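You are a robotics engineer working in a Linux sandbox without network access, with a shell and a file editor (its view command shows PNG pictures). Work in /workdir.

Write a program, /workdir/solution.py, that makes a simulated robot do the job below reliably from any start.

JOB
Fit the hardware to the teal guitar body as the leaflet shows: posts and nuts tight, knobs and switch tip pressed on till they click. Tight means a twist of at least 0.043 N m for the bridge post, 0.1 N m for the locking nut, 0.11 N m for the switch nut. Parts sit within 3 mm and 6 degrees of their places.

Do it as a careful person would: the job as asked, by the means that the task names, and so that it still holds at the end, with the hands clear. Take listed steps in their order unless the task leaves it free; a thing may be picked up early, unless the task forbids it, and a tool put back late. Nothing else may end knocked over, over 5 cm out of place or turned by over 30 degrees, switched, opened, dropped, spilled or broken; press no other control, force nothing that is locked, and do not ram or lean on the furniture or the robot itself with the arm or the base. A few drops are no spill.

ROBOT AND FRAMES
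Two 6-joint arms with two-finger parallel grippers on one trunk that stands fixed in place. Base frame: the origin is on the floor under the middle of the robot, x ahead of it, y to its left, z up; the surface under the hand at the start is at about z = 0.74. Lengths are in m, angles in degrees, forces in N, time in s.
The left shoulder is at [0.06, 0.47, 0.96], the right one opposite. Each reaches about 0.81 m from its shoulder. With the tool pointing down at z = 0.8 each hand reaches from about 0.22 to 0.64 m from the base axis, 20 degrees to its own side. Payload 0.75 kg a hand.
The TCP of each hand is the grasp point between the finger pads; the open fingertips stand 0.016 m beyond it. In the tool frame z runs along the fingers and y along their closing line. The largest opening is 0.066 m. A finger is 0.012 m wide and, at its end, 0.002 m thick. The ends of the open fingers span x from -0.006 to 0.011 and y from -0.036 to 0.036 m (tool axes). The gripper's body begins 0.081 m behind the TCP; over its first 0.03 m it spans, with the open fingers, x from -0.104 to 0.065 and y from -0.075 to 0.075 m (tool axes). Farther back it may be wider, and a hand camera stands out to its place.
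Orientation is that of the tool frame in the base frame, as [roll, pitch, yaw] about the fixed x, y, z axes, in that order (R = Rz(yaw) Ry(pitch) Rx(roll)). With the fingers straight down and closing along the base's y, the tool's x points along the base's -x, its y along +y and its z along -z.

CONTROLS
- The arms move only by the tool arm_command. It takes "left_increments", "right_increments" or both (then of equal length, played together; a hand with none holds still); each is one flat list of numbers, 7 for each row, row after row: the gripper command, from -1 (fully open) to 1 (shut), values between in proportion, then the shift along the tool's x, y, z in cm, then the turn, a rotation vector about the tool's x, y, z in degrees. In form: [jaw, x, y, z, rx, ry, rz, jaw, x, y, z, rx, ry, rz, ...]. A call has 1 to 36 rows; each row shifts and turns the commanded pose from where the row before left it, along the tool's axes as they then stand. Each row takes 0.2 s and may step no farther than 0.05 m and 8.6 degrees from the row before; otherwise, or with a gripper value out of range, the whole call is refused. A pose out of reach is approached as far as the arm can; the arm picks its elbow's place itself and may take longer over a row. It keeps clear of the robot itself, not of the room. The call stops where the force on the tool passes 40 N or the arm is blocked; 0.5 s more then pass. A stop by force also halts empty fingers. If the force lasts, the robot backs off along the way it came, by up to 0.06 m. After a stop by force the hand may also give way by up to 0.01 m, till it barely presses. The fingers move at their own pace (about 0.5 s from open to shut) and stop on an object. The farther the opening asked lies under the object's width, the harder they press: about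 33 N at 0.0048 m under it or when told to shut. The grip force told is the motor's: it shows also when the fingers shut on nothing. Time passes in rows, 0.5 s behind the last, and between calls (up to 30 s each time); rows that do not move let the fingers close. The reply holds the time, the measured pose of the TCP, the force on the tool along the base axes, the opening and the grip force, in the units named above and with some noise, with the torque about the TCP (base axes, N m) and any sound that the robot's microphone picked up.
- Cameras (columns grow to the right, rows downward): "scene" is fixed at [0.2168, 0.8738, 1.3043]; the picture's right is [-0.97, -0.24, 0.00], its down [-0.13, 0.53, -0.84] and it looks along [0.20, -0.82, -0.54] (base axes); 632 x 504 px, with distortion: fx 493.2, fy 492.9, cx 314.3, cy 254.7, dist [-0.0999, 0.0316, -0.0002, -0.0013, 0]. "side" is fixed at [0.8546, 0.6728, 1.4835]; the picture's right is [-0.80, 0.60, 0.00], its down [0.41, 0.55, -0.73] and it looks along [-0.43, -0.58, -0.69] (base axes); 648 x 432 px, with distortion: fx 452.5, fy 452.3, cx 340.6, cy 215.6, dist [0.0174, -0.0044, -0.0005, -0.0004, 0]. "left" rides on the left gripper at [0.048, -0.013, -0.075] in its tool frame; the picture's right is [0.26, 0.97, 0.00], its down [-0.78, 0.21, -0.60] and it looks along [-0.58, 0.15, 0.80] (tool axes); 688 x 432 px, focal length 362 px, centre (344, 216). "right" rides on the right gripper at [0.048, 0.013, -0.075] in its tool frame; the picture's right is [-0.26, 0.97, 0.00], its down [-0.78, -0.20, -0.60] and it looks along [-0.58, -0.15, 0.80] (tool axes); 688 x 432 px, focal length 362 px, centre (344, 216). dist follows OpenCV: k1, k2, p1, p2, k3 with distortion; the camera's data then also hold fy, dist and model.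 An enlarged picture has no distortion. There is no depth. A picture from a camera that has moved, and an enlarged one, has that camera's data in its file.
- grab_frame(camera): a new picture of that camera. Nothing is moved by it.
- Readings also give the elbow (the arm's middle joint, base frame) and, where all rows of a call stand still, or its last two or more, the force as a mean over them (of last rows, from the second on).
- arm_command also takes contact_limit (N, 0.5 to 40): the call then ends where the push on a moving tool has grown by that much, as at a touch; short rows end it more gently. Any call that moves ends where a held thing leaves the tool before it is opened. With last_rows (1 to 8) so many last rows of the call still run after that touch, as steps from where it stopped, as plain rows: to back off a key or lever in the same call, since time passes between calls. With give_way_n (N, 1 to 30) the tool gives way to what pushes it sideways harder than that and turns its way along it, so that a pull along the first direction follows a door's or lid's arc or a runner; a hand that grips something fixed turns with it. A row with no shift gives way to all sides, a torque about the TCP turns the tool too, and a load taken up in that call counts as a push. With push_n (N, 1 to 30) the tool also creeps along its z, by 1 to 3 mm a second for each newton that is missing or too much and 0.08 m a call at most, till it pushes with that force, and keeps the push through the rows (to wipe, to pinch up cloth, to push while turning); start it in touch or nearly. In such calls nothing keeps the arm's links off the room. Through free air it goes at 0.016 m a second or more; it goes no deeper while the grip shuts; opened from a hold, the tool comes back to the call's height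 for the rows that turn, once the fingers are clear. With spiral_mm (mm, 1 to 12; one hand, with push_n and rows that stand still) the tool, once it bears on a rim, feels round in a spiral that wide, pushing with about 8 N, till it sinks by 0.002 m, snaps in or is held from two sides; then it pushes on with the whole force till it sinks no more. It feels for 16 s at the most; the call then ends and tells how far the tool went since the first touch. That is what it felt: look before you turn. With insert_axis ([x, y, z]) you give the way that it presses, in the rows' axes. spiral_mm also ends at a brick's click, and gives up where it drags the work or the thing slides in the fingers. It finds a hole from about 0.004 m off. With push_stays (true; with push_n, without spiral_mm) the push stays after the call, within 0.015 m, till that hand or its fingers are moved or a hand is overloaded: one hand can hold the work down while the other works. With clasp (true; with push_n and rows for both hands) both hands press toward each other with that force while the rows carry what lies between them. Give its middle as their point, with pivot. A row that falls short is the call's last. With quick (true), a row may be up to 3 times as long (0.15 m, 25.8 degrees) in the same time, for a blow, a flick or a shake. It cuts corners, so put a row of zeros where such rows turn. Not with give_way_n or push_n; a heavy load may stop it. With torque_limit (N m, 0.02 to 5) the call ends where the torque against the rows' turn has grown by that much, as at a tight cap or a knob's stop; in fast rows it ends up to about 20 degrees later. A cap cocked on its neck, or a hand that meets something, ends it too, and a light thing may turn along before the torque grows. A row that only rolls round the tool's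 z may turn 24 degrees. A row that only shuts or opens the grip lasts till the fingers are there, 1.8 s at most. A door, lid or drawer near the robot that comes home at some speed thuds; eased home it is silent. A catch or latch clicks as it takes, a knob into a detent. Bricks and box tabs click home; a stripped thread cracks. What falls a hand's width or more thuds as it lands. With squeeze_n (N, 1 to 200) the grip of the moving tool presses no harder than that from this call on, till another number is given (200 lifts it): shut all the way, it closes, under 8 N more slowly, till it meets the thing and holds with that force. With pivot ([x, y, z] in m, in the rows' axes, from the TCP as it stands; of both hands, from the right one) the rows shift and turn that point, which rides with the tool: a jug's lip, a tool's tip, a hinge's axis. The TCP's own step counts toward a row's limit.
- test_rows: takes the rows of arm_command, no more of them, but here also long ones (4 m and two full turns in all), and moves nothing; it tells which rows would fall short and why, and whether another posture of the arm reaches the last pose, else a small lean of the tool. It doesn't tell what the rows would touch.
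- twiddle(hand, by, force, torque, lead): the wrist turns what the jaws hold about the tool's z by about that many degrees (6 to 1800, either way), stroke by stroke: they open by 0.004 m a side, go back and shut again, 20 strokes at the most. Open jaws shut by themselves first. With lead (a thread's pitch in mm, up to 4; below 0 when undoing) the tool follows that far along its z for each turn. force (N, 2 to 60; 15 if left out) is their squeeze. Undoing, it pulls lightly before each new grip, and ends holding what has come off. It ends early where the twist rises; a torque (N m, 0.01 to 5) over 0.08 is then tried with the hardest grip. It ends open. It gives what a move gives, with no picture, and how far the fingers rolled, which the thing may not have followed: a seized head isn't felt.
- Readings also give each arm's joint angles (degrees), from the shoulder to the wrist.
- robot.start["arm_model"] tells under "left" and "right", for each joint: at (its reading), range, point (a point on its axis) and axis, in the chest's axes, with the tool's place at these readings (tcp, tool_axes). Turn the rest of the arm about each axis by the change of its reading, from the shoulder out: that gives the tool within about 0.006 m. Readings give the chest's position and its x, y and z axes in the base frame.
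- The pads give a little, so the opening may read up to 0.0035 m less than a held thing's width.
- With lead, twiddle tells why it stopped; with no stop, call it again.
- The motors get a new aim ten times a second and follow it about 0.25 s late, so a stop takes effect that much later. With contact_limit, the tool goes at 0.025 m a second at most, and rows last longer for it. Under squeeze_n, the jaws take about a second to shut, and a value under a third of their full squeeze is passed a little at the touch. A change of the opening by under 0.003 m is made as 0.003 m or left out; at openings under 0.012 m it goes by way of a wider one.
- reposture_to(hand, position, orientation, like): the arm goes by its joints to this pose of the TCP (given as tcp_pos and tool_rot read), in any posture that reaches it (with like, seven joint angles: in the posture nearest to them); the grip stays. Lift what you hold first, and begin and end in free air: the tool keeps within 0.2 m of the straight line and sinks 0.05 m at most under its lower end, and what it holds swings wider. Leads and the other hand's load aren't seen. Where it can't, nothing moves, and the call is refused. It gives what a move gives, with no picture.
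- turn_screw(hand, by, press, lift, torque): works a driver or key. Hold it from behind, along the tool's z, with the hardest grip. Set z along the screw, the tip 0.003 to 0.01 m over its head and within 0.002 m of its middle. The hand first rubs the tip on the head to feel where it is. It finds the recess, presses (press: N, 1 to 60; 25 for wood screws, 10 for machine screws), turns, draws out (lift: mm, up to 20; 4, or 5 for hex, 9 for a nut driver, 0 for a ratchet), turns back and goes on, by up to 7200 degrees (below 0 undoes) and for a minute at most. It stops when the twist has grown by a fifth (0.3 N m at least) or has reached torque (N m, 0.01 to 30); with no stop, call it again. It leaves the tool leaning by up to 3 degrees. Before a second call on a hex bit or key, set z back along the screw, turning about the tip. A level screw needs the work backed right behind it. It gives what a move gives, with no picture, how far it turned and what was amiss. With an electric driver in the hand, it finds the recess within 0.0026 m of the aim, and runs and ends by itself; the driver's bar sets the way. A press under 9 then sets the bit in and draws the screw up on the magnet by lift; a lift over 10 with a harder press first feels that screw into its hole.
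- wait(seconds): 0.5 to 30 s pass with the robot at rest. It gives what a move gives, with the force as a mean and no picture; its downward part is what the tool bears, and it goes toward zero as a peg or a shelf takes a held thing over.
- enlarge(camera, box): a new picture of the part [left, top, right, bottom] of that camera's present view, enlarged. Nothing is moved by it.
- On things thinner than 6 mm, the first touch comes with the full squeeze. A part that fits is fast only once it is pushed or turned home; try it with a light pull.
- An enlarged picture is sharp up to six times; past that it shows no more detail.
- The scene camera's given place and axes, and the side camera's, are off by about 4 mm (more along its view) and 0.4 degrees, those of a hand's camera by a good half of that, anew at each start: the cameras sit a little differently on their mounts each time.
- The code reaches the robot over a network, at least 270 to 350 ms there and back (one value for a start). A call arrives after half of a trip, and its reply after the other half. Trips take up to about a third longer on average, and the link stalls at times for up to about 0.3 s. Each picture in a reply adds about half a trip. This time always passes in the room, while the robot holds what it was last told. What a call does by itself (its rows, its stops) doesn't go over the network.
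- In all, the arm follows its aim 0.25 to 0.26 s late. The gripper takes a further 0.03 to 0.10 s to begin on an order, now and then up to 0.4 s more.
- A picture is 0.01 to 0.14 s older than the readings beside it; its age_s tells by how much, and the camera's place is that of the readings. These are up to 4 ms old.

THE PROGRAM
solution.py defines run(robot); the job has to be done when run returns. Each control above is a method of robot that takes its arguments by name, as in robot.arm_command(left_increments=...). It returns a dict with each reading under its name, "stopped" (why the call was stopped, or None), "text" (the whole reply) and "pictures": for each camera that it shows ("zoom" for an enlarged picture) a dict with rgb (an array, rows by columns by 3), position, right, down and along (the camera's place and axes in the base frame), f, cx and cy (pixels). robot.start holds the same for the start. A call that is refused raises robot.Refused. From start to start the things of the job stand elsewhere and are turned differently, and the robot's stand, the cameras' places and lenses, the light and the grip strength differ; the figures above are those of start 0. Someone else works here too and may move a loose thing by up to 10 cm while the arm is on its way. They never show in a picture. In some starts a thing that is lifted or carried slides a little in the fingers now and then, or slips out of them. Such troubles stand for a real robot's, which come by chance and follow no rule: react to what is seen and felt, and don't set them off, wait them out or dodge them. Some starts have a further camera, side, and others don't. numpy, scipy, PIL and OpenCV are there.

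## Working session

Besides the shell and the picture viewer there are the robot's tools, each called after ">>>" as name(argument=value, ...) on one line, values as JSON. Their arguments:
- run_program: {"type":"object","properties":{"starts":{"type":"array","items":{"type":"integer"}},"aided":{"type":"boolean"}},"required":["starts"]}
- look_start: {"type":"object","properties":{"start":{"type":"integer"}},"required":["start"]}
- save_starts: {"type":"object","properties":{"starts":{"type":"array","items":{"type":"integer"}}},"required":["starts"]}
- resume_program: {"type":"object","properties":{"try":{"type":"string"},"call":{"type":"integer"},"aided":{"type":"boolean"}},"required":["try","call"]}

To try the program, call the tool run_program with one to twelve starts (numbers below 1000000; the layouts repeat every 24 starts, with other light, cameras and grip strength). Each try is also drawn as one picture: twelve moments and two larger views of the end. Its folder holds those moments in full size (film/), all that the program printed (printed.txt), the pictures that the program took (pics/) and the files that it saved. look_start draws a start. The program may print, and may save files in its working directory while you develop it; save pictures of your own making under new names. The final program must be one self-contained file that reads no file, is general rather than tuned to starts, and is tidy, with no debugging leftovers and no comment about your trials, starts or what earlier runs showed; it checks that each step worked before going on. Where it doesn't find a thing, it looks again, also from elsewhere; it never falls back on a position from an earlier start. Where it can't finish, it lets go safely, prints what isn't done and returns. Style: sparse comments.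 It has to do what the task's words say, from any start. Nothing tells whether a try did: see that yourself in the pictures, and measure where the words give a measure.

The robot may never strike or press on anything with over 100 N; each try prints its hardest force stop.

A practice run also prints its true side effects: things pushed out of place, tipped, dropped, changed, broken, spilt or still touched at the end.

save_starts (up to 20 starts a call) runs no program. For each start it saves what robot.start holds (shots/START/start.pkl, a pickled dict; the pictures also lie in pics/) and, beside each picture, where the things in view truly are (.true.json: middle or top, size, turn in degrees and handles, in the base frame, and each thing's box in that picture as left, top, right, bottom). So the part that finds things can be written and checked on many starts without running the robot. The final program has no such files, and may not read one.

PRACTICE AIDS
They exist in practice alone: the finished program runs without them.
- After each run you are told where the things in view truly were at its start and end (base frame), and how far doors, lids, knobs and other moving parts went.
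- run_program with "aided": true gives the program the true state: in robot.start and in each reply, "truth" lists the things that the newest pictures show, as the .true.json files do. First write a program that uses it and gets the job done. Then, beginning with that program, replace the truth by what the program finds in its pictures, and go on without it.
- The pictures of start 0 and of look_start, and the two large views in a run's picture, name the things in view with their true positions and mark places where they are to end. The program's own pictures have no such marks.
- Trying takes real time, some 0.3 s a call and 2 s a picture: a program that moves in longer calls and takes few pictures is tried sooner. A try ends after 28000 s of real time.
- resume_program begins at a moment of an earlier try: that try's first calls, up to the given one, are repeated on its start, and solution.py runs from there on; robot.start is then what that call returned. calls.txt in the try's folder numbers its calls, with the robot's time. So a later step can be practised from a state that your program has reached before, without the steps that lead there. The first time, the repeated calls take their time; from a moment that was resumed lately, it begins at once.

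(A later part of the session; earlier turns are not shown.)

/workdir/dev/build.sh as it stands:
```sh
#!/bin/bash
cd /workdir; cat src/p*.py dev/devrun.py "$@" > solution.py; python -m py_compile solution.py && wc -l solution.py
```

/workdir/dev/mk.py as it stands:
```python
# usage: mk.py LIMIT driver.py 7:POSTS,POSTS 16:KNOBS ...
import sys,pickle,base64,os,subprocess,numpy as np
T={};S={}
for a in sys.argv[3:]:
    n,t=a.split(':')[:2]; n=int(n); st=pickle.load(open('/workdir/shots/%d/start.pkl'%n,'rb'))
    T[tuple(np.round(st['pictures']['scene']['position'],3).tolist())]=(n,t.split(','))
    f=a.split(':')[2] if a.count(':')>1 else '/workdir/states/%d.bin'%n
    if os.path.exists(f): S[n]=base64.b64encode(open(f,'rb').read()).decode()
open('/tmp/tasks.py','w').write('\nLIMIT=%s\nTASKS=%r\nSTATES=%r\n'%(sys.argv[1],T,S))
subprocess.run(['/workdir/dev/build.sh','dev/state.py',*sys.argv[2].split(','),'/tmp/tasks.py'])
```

```bash
cd /workdir && python dev/mk.py 99999 dev/x3.py 18:ALL && (time OMP_NUM_THREADS=1 timeout 550 python dev/dry.py 18 2>&1 | grep -E "RESULT|Error|Traceback|line |TROUBLE" | tail -40); ls /tmp/dry18; grep -hE "RESULT|Error|Traceback|line |TROUBLE" /tmp/dry18/*.txt | tail -40
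```

```text
2680 solution.py
log.pkl
out.txt
s000_spot.jpg
s000_survey.jpg
s001_check_load.jpg
s001_survey.jpg
s002_check_load.jpg
s002_spot.jpg
s002_survey.jpg
s003_check_load.jpg
s003_spot.jpg
s003_survey.jpg
s004_spot.jpg
s004_survey.jpg
s005_check_load.jpg
s005_survey.jpg
s006_aim_by.jpg
s006_check_load.jpg
s006_survey.jpg
s007_check_load.jpg
s007_spot.jpg
s007_survey.jpg
s008_spot.jpg
s008_survey.jpg
s009_check_load.jpg
s009_spot.jpg
s009_survey.jpg
s010_check_load.jpg
s010_spot.jpg
s010_survey.jpg
s011_check_load.jpg
s011_survey.jpg
s012_check_load.jpg
s012_spot.jpg
s012_survey.jpg
s013_spot.jpg
s013_survey.jpg
s014_check_load.jpg
s014_spot.jpg
s014_survey.jpg
s015_aim_by.jpg
s015_check_load.jpg
s015_survey.jpg
s016_check_load.jpg
s016_spot.jpg
s016_survey.jpg
s017_check_load.jpg
s017_spot.jpg
s017_survey.jpg
s018_spot.jpg
s018_survey.jpg
s019_check_load.jpg
s019_survey.jpg
s020_aim_by.jpg
s020_inspect.jpg
s020_survey.jpg
s021_check_load.jpg
s021_inspect.jpg
s021_survey.jpg
s022_inspect.jpg
s022_spot.jpg
s022_survey.jpg
s023_spot.jpg
s023_survey.jpg
s024_check_load.jpg
s024_survey.jpg
s025_aim_by.jpg
s025_inspect.jpg
s025_survey.jpg
s026_check_load.jpg
s026_inspect.jpg
s026_survey.jpg
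s027_inspect.jpg
s027_spot.jpg
s027_survey.jpg
s028_spot.jpg
s028_survey.jpg
s029_check_load.jpg
s029_survey.jpg
s030_aim_by.jpg
s030_search.jpg
s030_survey.jpg
s031_aim_by.jpg
s031_search.jpg
s031_survey.jpg
s032_check_load.jpg
s032_search.jpg
s032_survey.jpg
s033_search.jpg
s033_spot.jpg
s033_survey.jpg
s034_search.jpg
s034_spot.jpg
s034_survey.jpg
s035_check_load.jpg
s035_search.jpg
s035_survey.jpg
s036_aim_by.jpg
s036_search.jpg
s037_check_load.jpg
s037_search.jpg
s038_inspect.jpg
s038_spot.jpg
s039_inspect.jpg
s039_spot.jpg
s040_check_load.jpg
s040_inspect.jpg
s041_aim_by.jpg
s041_inspect.jpg
s042_check_load.jpg
s042_inspect.jpg
s043_inspect.jpg
s043_spot.jpg
s044_inspect.jpg
s044_spot.jpg
s045_check_load.jpg
s045_inspect.jpg
s046_aim_by.jpg
s046_inspect.jpg
s047_aim_by.jpg
s047_spot.jpg
s048_check_load.jpg
s049_inspect.jpg
s049_spot.jpg
s050_inspect.jpg
s050_spot.jpg
s051_check_load.jpg
s051_inspect.jpg
s052_aim_by.jpg
s052_inspect.jpg
s053_check_load.jpg
s053_inspect.jpg
s054_inspect.jpg
s054_spot.jpg
s055_inspect.jpg
s055_spot.jpg
s056_check_load.jpg
s056_inspect.jpg
s057_aim_by.jpg
s057_inspect.jpg
s058_check_load.jpg
s058_inspect.jpg
s059_inspect.jpg
s059_spot.jpg
s060_inspect.jpg
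s060_spot.jpg
s061_check_load.jpg
s061_inspect.jpg
s062_aim_by.jpg
s062_inspect.jpg
s063_check_load.jpg
s063_inspect.jpg
s064_search.jpg
s064_spot.jpg
s065_search.jpg
s065_spot.jpg
s066_check_load.jpg
s066_search.jpg
s067_check_load.jpg
s067_inspect.jpg
s067_search.jpg
s068_inspect.jpg
s068_search.jpg
s068_spot.jpg
s069_inspect.jpg
s069_search.jpg
s069_spot.jpg
s070_check_load.jpg
s070_search.jpg
s070_spot.jpg
s071_aim_by.jpg
s071_check_load.jpg
s071_search.jpg
s072_aim_by.jpg
s072_check_load.jpg
s072_search.jpg
s073_check_load.jpg
s073_inspect.jpg
s073_spot.jpg
s074_inspect.jpg
s074_spot.jpg
s075_check_load.jpg
s075_inspect.jpg
s075_spot.jpg
s076_check_load.jpg
s076_inspect.jpg
s077_inspect.jpg
s077_spot.jpg
s078_inspect.jpg
s078_spot.jpg
s079_check_load.jpg
s079_inspect.jpg
s080_aim_by.jpg
s080_inspect.jpg
s080_spot.jpg
s081_aim_by.jpg
s081_check_load.jpg
s081_inspect.jpg
s082_aim_by.jpg
s082_check_load.jpg
s082_inspect.jpg
s083_aim_by.jpg
s083_inspect.jpg
s083_spot.jpg
s084_check_load.jpg
s084_inspect.jpg
s084_spot.jpg
s085_check_load.jpg
s085_spot.jpg
s086_check_load.jpg
s086_spot.jpg
s087_check_load.jpg
s087_spot.jpg
s088_check_load.jpg
s088_spot.jpg
s089_check_load.jpg
s089_spot.jpg
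s090_check_load.jpg
s090_spot.jpg
s091_check_load.jpg
s091_spot.jpg
s092_check_load.jpg
s092_search.jpg
s092_spot.jpg
s093_check_load.jpg
s093_search.jpg
s093_spot.jpg
s094_aim_by.jpg
s094_search.jpg
s094_spot.jpg
s095_check_load.jpg
s095_search.jpg
s096_check_load.jpg
s096_search.jpg
s096_spot.jpg
s097_search.jpg
s097_spot.jpg
s098_check_load.jpg
s098_search.jpg
s098_spot.jpg
s099_check_load.jpg
s099_search.jpg
s100_check_load.jpg
s100_search.jpg
s100_spot.jpg
s101_search.jpg
s101_spot.jpg
s102_check_load.jpg
s102_search.jpg
s102_spot.jpg
s103_aim_by.jpg
s103_check_load.jpg
s103_search.jpg
s104_check_load.jpg
s104_search.jpg
s105_search.jpg
s105_spot.jpg
s106_search.jpg
s106_spot.jpg
s107_check_load.jpg
s107_search.jpg
s108_aim_by.jpg
s108_check_load.jpg
s108_search.jpg
s109_check_load.jpg
s109_search.jpg
s109_spot.jpg
s110_search.jpg
s110_spot.jpg
s111_check_load.jpg
s111_search.jpg
s111_spot.jpg
s112_check_load.jpg
s112_search.jpg
s113_aim_by.jpg
s113_search.jpg
s113_spot.jpg
s114_check_load.jpg
s114_search.jpg
s114_spot.jpg
s115_check_load.jpg
s115_search.jpg
s115_spot.jpg
s116_check_load.jpg
s116_search.jpg
s116_spot.jpg
s117_check_load.jpg
s117_search.jpg
s117_spot.jpg
s118_aim_by.jpg
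s118_search.jpg
s118_spot.jpg
s119_check_load.jpg
s119_search.jpg
s120_check_load.jpg
s120_search.jpg
s120_spot.jpg
s121_search.jpg
s121_spot.jpg
s122_check_load.jpg
s122_search.jpg
s122_spot.jpg
s123_aim_by.jpg
s123_check_load.jpg
s123_search.jpg
s124_check_load.jpg
s124_search.jpg
s125_search.jpg
s125_spot.jpg
s126_search.jpg
s126_spot.jpg
s127_check_load.jpg
s127_search.jpg
s128_check_load.jpg
s128_search.jpg
s129_search.jpg
s129_spot.jpg
s130_search.jpg
s130_spot.jpg
s131_check_load.jpg
s131_search.jpg
s132_check_load.jpg
s132_search.jpg
s133_search.jpg
s133_spot.jpg
s134_search.jpg
s134_spot.jpg
s135_check_load.jpg
s135_search.jpg
s136_aim_by.jpg
s136_check_load.jpg
s136_search.jpg
s137_check_load.jpg
s137_search.jpg
s137_spot.jpg
s138_search.jpg
s138_spot.jpg
s139_check_load.jpg
s139_search.jpg
s140_check_load.jpg
s140_search.jpg
s141_search.jpg
s141_spot.jpg
s142_search.jpg
s142_spot.jpg
s143_check_load.jpg
s143_search.jpg
s144_check_load.jpg
s144_search.jpg
s145_search.jpg
s145_spot.jpg
s146_search.jpg
s146_spot.jpg
s147_check_load.jpg
s147_search.jpg
s148_check_load.jpg
s148_search.jpg
s149_search.jpg
s149_spot.jpg
s150_search.jpg
s150_spot.jpg
s151_check_load.jpg
s151_search.jpg
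s152_check_load.jpg
s152_search.jpg
s153_search.jpg
s153_spot.jpg
s154_search.jpg
s154_spot.jpg
s155_check_load.jpg
s155_search.jpg
s156_check_load.jpg
s156_search.jpg
s157_search.jpg
s157_spot.jpg
s158_search.jpg
s158_spot.jpg
s159_check_load.jpg
s159_search.jpg
s160_check_load.jpg
s160_search.jpg
s161_search.jpg
s161_spot.jpg
s162_search.jpg
s162_spot.jpg
s163_check_load.jpg
s163_search.jpg
s164_check_load.jpg
s164_search.jpg
s165_search.jpg
s165_spot.jpg
s166_search.jpg
s166_spot.jpg
s167_check_load.jpg
s167_search.jpg
s168_check_load.jpg
s168_search.jpg
s169_search.jpg
s169_spot.jpg
s170_search.jpg
s170_spot.jpg
s171_check_load.jpg
s171_search.jpg
s172_check_load.jpg
s172_search.jpg
s173_search.jpg
s173_spot.jpg
s174_search.jpg
s174_spot.jpg
s175_check_load.jpg
s175_search.jpg
s176_search.jpg
s176_spot.jpg
s177_check_load.jpg
s177_search.jpg
s178_aim_by.jpg
s178_search.jpg
s179_check_load.jpg
s179_search.jpg
s180_search.jpg
s180_spot.jpg
s181_search.jpg
s181_spot.jpg
s182_check_load.jpg
s182_search.jpg
s183_aim_by.jpg
s183_search.jpg
s184_check_load.jpg
s184_search.jpg
s185_search.jpg
s185_spot.jpg
s186_search.jpg
s186_spot.jpg
s187_check_load.jpg
s187_search.jpg
s188_aim_by.jpg
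s188_search.jpg
s189_check_load.jpg
s189_search.jpg
s190_search.jpg
s190_spot.jpg
s191_search.jpg
s191_spot.jpg
s192_check_load.jpg
s192_search.jpg
s193_aim_by.jpg
s193_search.jpg
s194_check_load.jpg
s194_search.jpg
s195_search.jpg
s195_spot.jpg
s196_search.jpg
s197_search.jpg
s198_search.jpg
s199_search.jpg
s200_search.jpg
s201_search.jpg
s202_search.jpg
s203_search.jpg
s204_search.jpg
s205_search.jpg
s206_search.jpg
s207_search.jpg
s208_search.jpg
s209_search.jpg
s210_search.jpg
s211_search.jpg
s212_search.jpg
s213_search.jpg
s214_search.jpg
s215_search.jpg
s216_search.jpg
s217_search.jpg
s218_search.jpg
s219_search.jpg
s220_search.jpg
s221_search.jpg
s222_search.jpg
s223_search.jpg
s224_search.jpg
s225_search.jpg
s226_search.jpg
s227_search.jpg
s228_search.jpg
s229_search.jpg
s230_search.jpg
s231_search.jpg
s232_search.jpg
s233_search.jpg
s234_search.jpg
s235_search.jpg
s236_search.jpg
s237_search.jpg
s238_search.jpg
s239_search.jpg
s240_search.jpg
s241_search.jpg
s242_search.jpg
s243_search.jpg
s244_search.jpg
s245_search.jpg
s246_search.jpg
s247_search.jpg
s248_search.jpg
s249_search.jpg
s250_search.jpg
s251_search.jpg
s252_search.jpg
s253_search.jpg
s254_search.jpg
s255_search.jpg
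s256_search.jpg
s257_search.jpg
s258_search.jpg
s259_search.jpg
s260_search.jpg
s261_search.jpg
s262_search.jpg
s263_search.jpg
s264_search.jpg
s265_search.jpg
s266_search.jpg
s267_search.jpg
s268_search.jpg
s269_search.jpg
s270_search.jpg
s271_search.jpg
s272_search.jpg
s273_search.jpg
s274_search.jpg
s275_search.jpg
s276_search.jpg
s277_spot.jpg
s278_check_load.jpg
s279_aim_by.jpg
s280_check_load.jpg
s281_spot.jpg
s282_spot.jpg
s283_check_load.jpg
s284_aim_by.jpg
s285_check_load.jpg
s286_spot.jpg
s287_spot.jpg
s288_check_load.jpg
s289_aim_by.jpg
s290_check_load.jpg
s291_spot.jpg
s292_spot.jpg
s293_check_load.jpg
s294_aim_by.jpg
s295_check_load.jpg
s296_spot.jpg
shots.pkl
state_1015.bin
state_1019.bin
state_1040.bin
state_1044.bin
state_105.bin
state_1065.bin
state_1069.bin
state_110.bin
state_1130.bin
state_1134.bin
state_1243.bin
state_1268.bin
state_1289.bin
state_1293.bin
state_1314.bin
state_1318.bin
state_1339.bin
state_1344.bin
state_1364.bin
state_1391.bin
state_158.bin
state_163.bin
state_164.bin
state_188.bin
state_19.bin
state_193.bin
state_24.bin
state_281.bin
state_309.bin
state_336.bin
state_364.bin
state_491.bin
state_492.bin
state_51.bin
state_56.bin
state_603.bin
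state_604.bin
state_629.bin
state_630.bin
state_653.bin
state_654.bin
state_678.bin
state_679.bin
state_703.bin
state_704.bin
state_748.bin
state_756.bin
state_791.bin
state_794.bin
state_805.bin
state_858.bin
state_862.bin
state_964.bin
state_968.bin
state_990.bin
state_994.bin
[164 322s] RESULT POSTS ok 314
[281 583s] RESULT POSTS ok 261
[309 629s] RESULT SPACERS ok 46
[336 670s] RESULT SPACERS ok 41
[364 719s] RESULT TAILPIECES ok 49
[492 982s] RESULT NUTS ok 263
[604 1222s] RESULT NUTS ok 240
[630 1266s] RESULT BRIDGES ok 44
[654 1306s] RESULT PICKUPS ok 41
[679 1345s] RESULT PICKUPS ok 39
[704 1385s] RESULT RINGS ok 40
[756 1479s] RESULT RINGS ok 94
[805 1564s] RESULT GUARDS ok 85
[1278 2271s] fit_part TROUBLE the switch washer is not fitted
[1278 2271s] RESULT WASHERS FAILED 707 the switch washer is not fitted
[1314 2326s] RESULT KNOBS ok 36
[1339 2364s] RESULT KNOBS ok 39
[1364 2403s] RESULT KNOBS ok 39
[1391 2446s] RESULT KNOBS ok 43
real	2m55.626s
user	2m53.082s
sys	0m2.627s
```

```bash
cd /workdir && awk '/===== WASHERS/,0' /tmp/dry18/out.txt | cut -c1-220 | head -70
```

```text
[805 1564s] ===== WASHERS
[805 1564s]   plan_take 0s (left, P[484.  213.  756.8] tilt 0.0 yaw -30.0, P[ 6.   0.  16.5] tilt 180.0 yaw 180.0, 0.034) switch washer
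[806 1569s]       travel 4s  right q[  5. -10.  95.   0.  85.   0.] open 58.2 sq 0
[807 1572s]     travel 7s  left q[31. 41. 79. -0. 60.  4.] open 48.0 sq 0
[809 1573s]     spot 0s (P[484.  213.  756.8] tilt 0.0 yaw -30.0, 0.8) s86 was P[484.  213.  756.8] tilt 0.0 yaw -30.0
[810 1575s]     set_yaw 2s  miss [-0.  0. -0.] turn [ 0.  0. -0.]
[811 1577s]           nudge [-0.  0. -7.] got [-0.09  0.05 -7.22] strain [-0.  0. -0.] F [0 0 0]
[812 1578s]           nudge [ 0.09 -0.05 -3.48] got [ 0.08 -0.05 -3.5 ] strain [-0.  0. -0.] F [0 0 0]
[812 1578s]     home 3s  miss [ 0.01 -0.    0.02]
[815 1582s]     check_load 0s 0.8 s87 grip [ 2.69 -0.   -0.92] axis [ 0.  0. -1.] q[31. 40. 79. -0. 61.  4.] open 34.0 sq 0
[815 1582s]   pick 17s  
[815 1582s]   plan_place 0s Place(P[404.   0. 789.] tilt 0.0 yaw 0.0) 
[816 1589s]         travel 7s  left q[  55.   54.   47.   -0.   78. -137.] open 34.0 sq 0
[817 1590s]       aim_by 8s [0. 0. 0.] s87
[818 1590s]       check_load 0s 0.8 s88 grip [ 2.69  0.   -0.92] axis [ 0.  0. -1.] q[  55.   54.   47.   -0.   78. -137.] open 34.0 sq 0
[819 1592s]       set_yaw 2s  miss [ 0.  0. -0.] turn [ 0. -0. -0.]
[820 1594s]           nudge [ 0.    0.   -5.75] got [-0.2   0.27 -4.75] strain [-0.  0. -0.] F [0 0 0]
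[821 1595s]           nudge [ 0.2  -0.27 -2.75] got [ 0.17 -0.23 -2.62] strain [-0.  0. -0.] F [0 0 0]
[821 1595s]       home 3s  miss [ 0.03 -0.04 -0.13]
[822 1596s]           nudge [ 0.03 -0.04 -2.5 ] got [ 0.11 -0.15 -2.34] strain [ 0. -0.  0.] F [0 0 0]
[822 1596s]       sink 1s  
[822 1596s]     put 15s [0. 0. 0.] 
[823 1597s]     let_go 1s  
[825 1600s]     spot 0s (P[404.   0. 789.] tilt 0.0 yaw 165.0, 0.8) s89 was P[404.   0. 789.] tilt 0.0 yaw 165.0
[825 1600s]   set_down 18s  
[825 1600s]   plan_take 0s (right, P[404.   0. 789.] tilt 0.0 yaw -180.0, P[ 3.3  0.  16.5] tilt 180.0 yaw 180.0, 0.034) switch washer
[826 1606s]       travel 6s  left q[  5. -10.  95.   0.  85.   0.] open 48.0 sq 0
[827 1612s]     travel 12s  right q[  54.   57.   42.    2.   81. -126.] open 48.0 sq 0
[829 1613s]     spot 0s (P[404.   0. 789.] tilt 0.0 yaw -180.0, 0.8) s90 was P[404.   0. 789.] tilt 0.0 yaw -180.0
[830 1615s]     set_yaw 2s  miss [-0. -0. -0.] turn [-0.  0.  0.]
[831 1617s]           nudge [-0.   -0.   -6.85] got [-0.02 -0.03 -6.72] strain [0. 0. 0.] F [0 0 0]
[832 1618s]           nudge [ 0.02  0.03 -2.98] got [ 0.03  0.04 -2.93] strain [-0. -0. -0.] F [0 0 0]
[832 1618s]     home 3s  miss [-0.01 -0.01 -0.06]
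[833 1620s]           bear 2.0 got [-0.88 -1.22 -4.48] z 784.7 turn [-0.33  0.24 -0.  ] F [0 0 0] lead [ 0.06 -0.51 -0.13  0.01 -0.22  0.03]
[834 1621s]           bear 2.0 got [-0.9  -1.24 -4.46] z 780.3 turn [-0.33  0.24 -0.  ] F [0 0 0] lead [ 0.06 -2.33 -0.13  0.01 -0.22  0.03]
[834 1621s]     touch_down 3s  
[837 1624s]     check_load 0s 0.8 s91 grip [ 1.74  0.   -8.8 ] axis [-0.  0. -1.] q[  54.   56.   43.    2.   80. -126.] open 34.0 sq 0
[837 1624s]   pick 24s  
[837 1624s]   plan_place 0s Place(P[ 464. -320.  740.] tilt 0.0 yaw 0.0) 
[838 1632s]         travel 7s  right q[ 19.  33. 100.   2.  45.   4.] open 34.0 sq 0
[839 1633s]       aim_by 9s [0. 0. 0.] s91
[840 1633s]       check_load 0s 0.8 s92 grip [ 1.74  0.   -8.8 ] axis [-0.  0. -1.] q[ 19.  33. 100.   2.  45.   4.] open 34.0 sq 0
[841 1635s]       set_yaw 2s  miss [ 0.03 -0.07  0.  ] turn [-0.02 -0.01  0.02]
[842 1636s]           nudge [ 0.03 -0.08 -5.75] got [ 0.03  0.01 -5.79] strain [-0. -0. -0.] F [0 0 0]
[843 1638s]           nudge [ 0.   -0.09 -1.71] got [-0.01 -0.   -1.64] strain [0. 0. 0.] F [0 0 0]
[843 1638s]       home 3s  miss [ 0.01 -0.09 -0.07]
[844 1639s]           nudge [ 0.01 -0.09 -2.5 ] got [-0.02 -0.01 -2.46] strain [0. 0. 0.] F [0 0 0]
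[844 1639s]       sink 1s  
[844 1639s]     put 15s [0. 0. 0.] 
[845 1640s]     let_go 1s  
[847 1643s]     spot 0s (P[ 464. -320.  740.] tilt 0.0 yaw 15.0, 0.8) s93 was P[ 464. -320.  740.] tilt 0.0 yaw 15.0
[847 1643s]   set_down 19s  
[847 1643s]   plan_take 0s (right, P[ 464. -320.  740.] tilt 0.0 yaw 15.0, P[ 3.3  0.  16.5] tilt 180.0 yaw 180.0, 0.034) switch washer
[848 1645s]     travel 2s  right q[ 20.  32. 100.   2.  47.   5.] open 48.0 sq 0
[850 1646s]     spot 0s (P[ 464. -320.  740.] tilt 0.0 yaw 15.0, 0.8) s94 was P[ 464. -320.  740.] tilt 0.0 yaw 15.0
[851 1648s]     set_yaw 2s  miss [-0.    0.01 -0.  ] turn [-0.    0.    0.01]
[852 1650s]           nudge [-0.    0.01 -6.85] got [ 0.02  0.01 -6.67] strain [-0. -0. -0.] F [0 0 0]
[853 1651s]           nudge [-0.03  0.   -3.03] got [-0.02 -0.01 -2.93] strain [0. 0. 0.] F [0 0 0]
[853 1651s]     home 3s  miss [-0.01  0.01 -0.1 ]
[854 1653s]           bear 2.0 got [-1.41 -0.52 -2.86] z 737.4 turn [-0.1   0.28 -0.01] F [0 0 0] lead [-0.24 -0.36 -0.13  0.04 -0.22 -0.31]
[855 1654s]           bear 2.0 got [-1.41 -0.52 -2.84] z 734.5 turn [-0.1   0.28 -0.01] F [0 0 0] lead [-0.24 -0.35 -0.13  0.04 -0.22 -0.32]
[855 1654s]     touch_down 3s  
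[858 1657s]     check_load 0s 0.8 s95 grip [-2.95 -0.   -5.52] axis [ 0.01  0.   -1.  ] q[ 20.  32. 100.   2.  47.   5.] open 34.0 sq 0
[858 1657s]   pick 15s  
[858 1657s]   plan_place 0s Place(P[ 464. -324.  740.] tilt 0.0 yaw 0.0) 
[859 1659s]         travel 2s  right q[ 18.  32. 102.   2.  46.   3.] open 34.0 sq 0
[860 1661s]       aim_by 3s [0. 0. 0.] s95
[861 1661s]       check_load 0s 0.8 s96 grip [-2.95  0.   -5.52] axis [ 0.01  0.   -1.  ] q[ 18.  32. 102.   2.  46.   3.] open 34.0 sq 0
[862 1663s]       set_yaw 2s  miss [-0.03  0.08  0.  ] turn [ 0.02  0.01 -0.02]
[863 1664s]           nudge [-0.03  0.09 -5.75] got [ 0.01  0.   -5.74] strain [-0. -0. -0.] F [0 0 0]
```

```bash
cd /workdir && rm -rf /tmp/dry18 /tmp/src_031 && cp -r src /tmp/src_031 && python dev/mk.py 4400 dev/x3.py
```

```text
2680 solution.py
```

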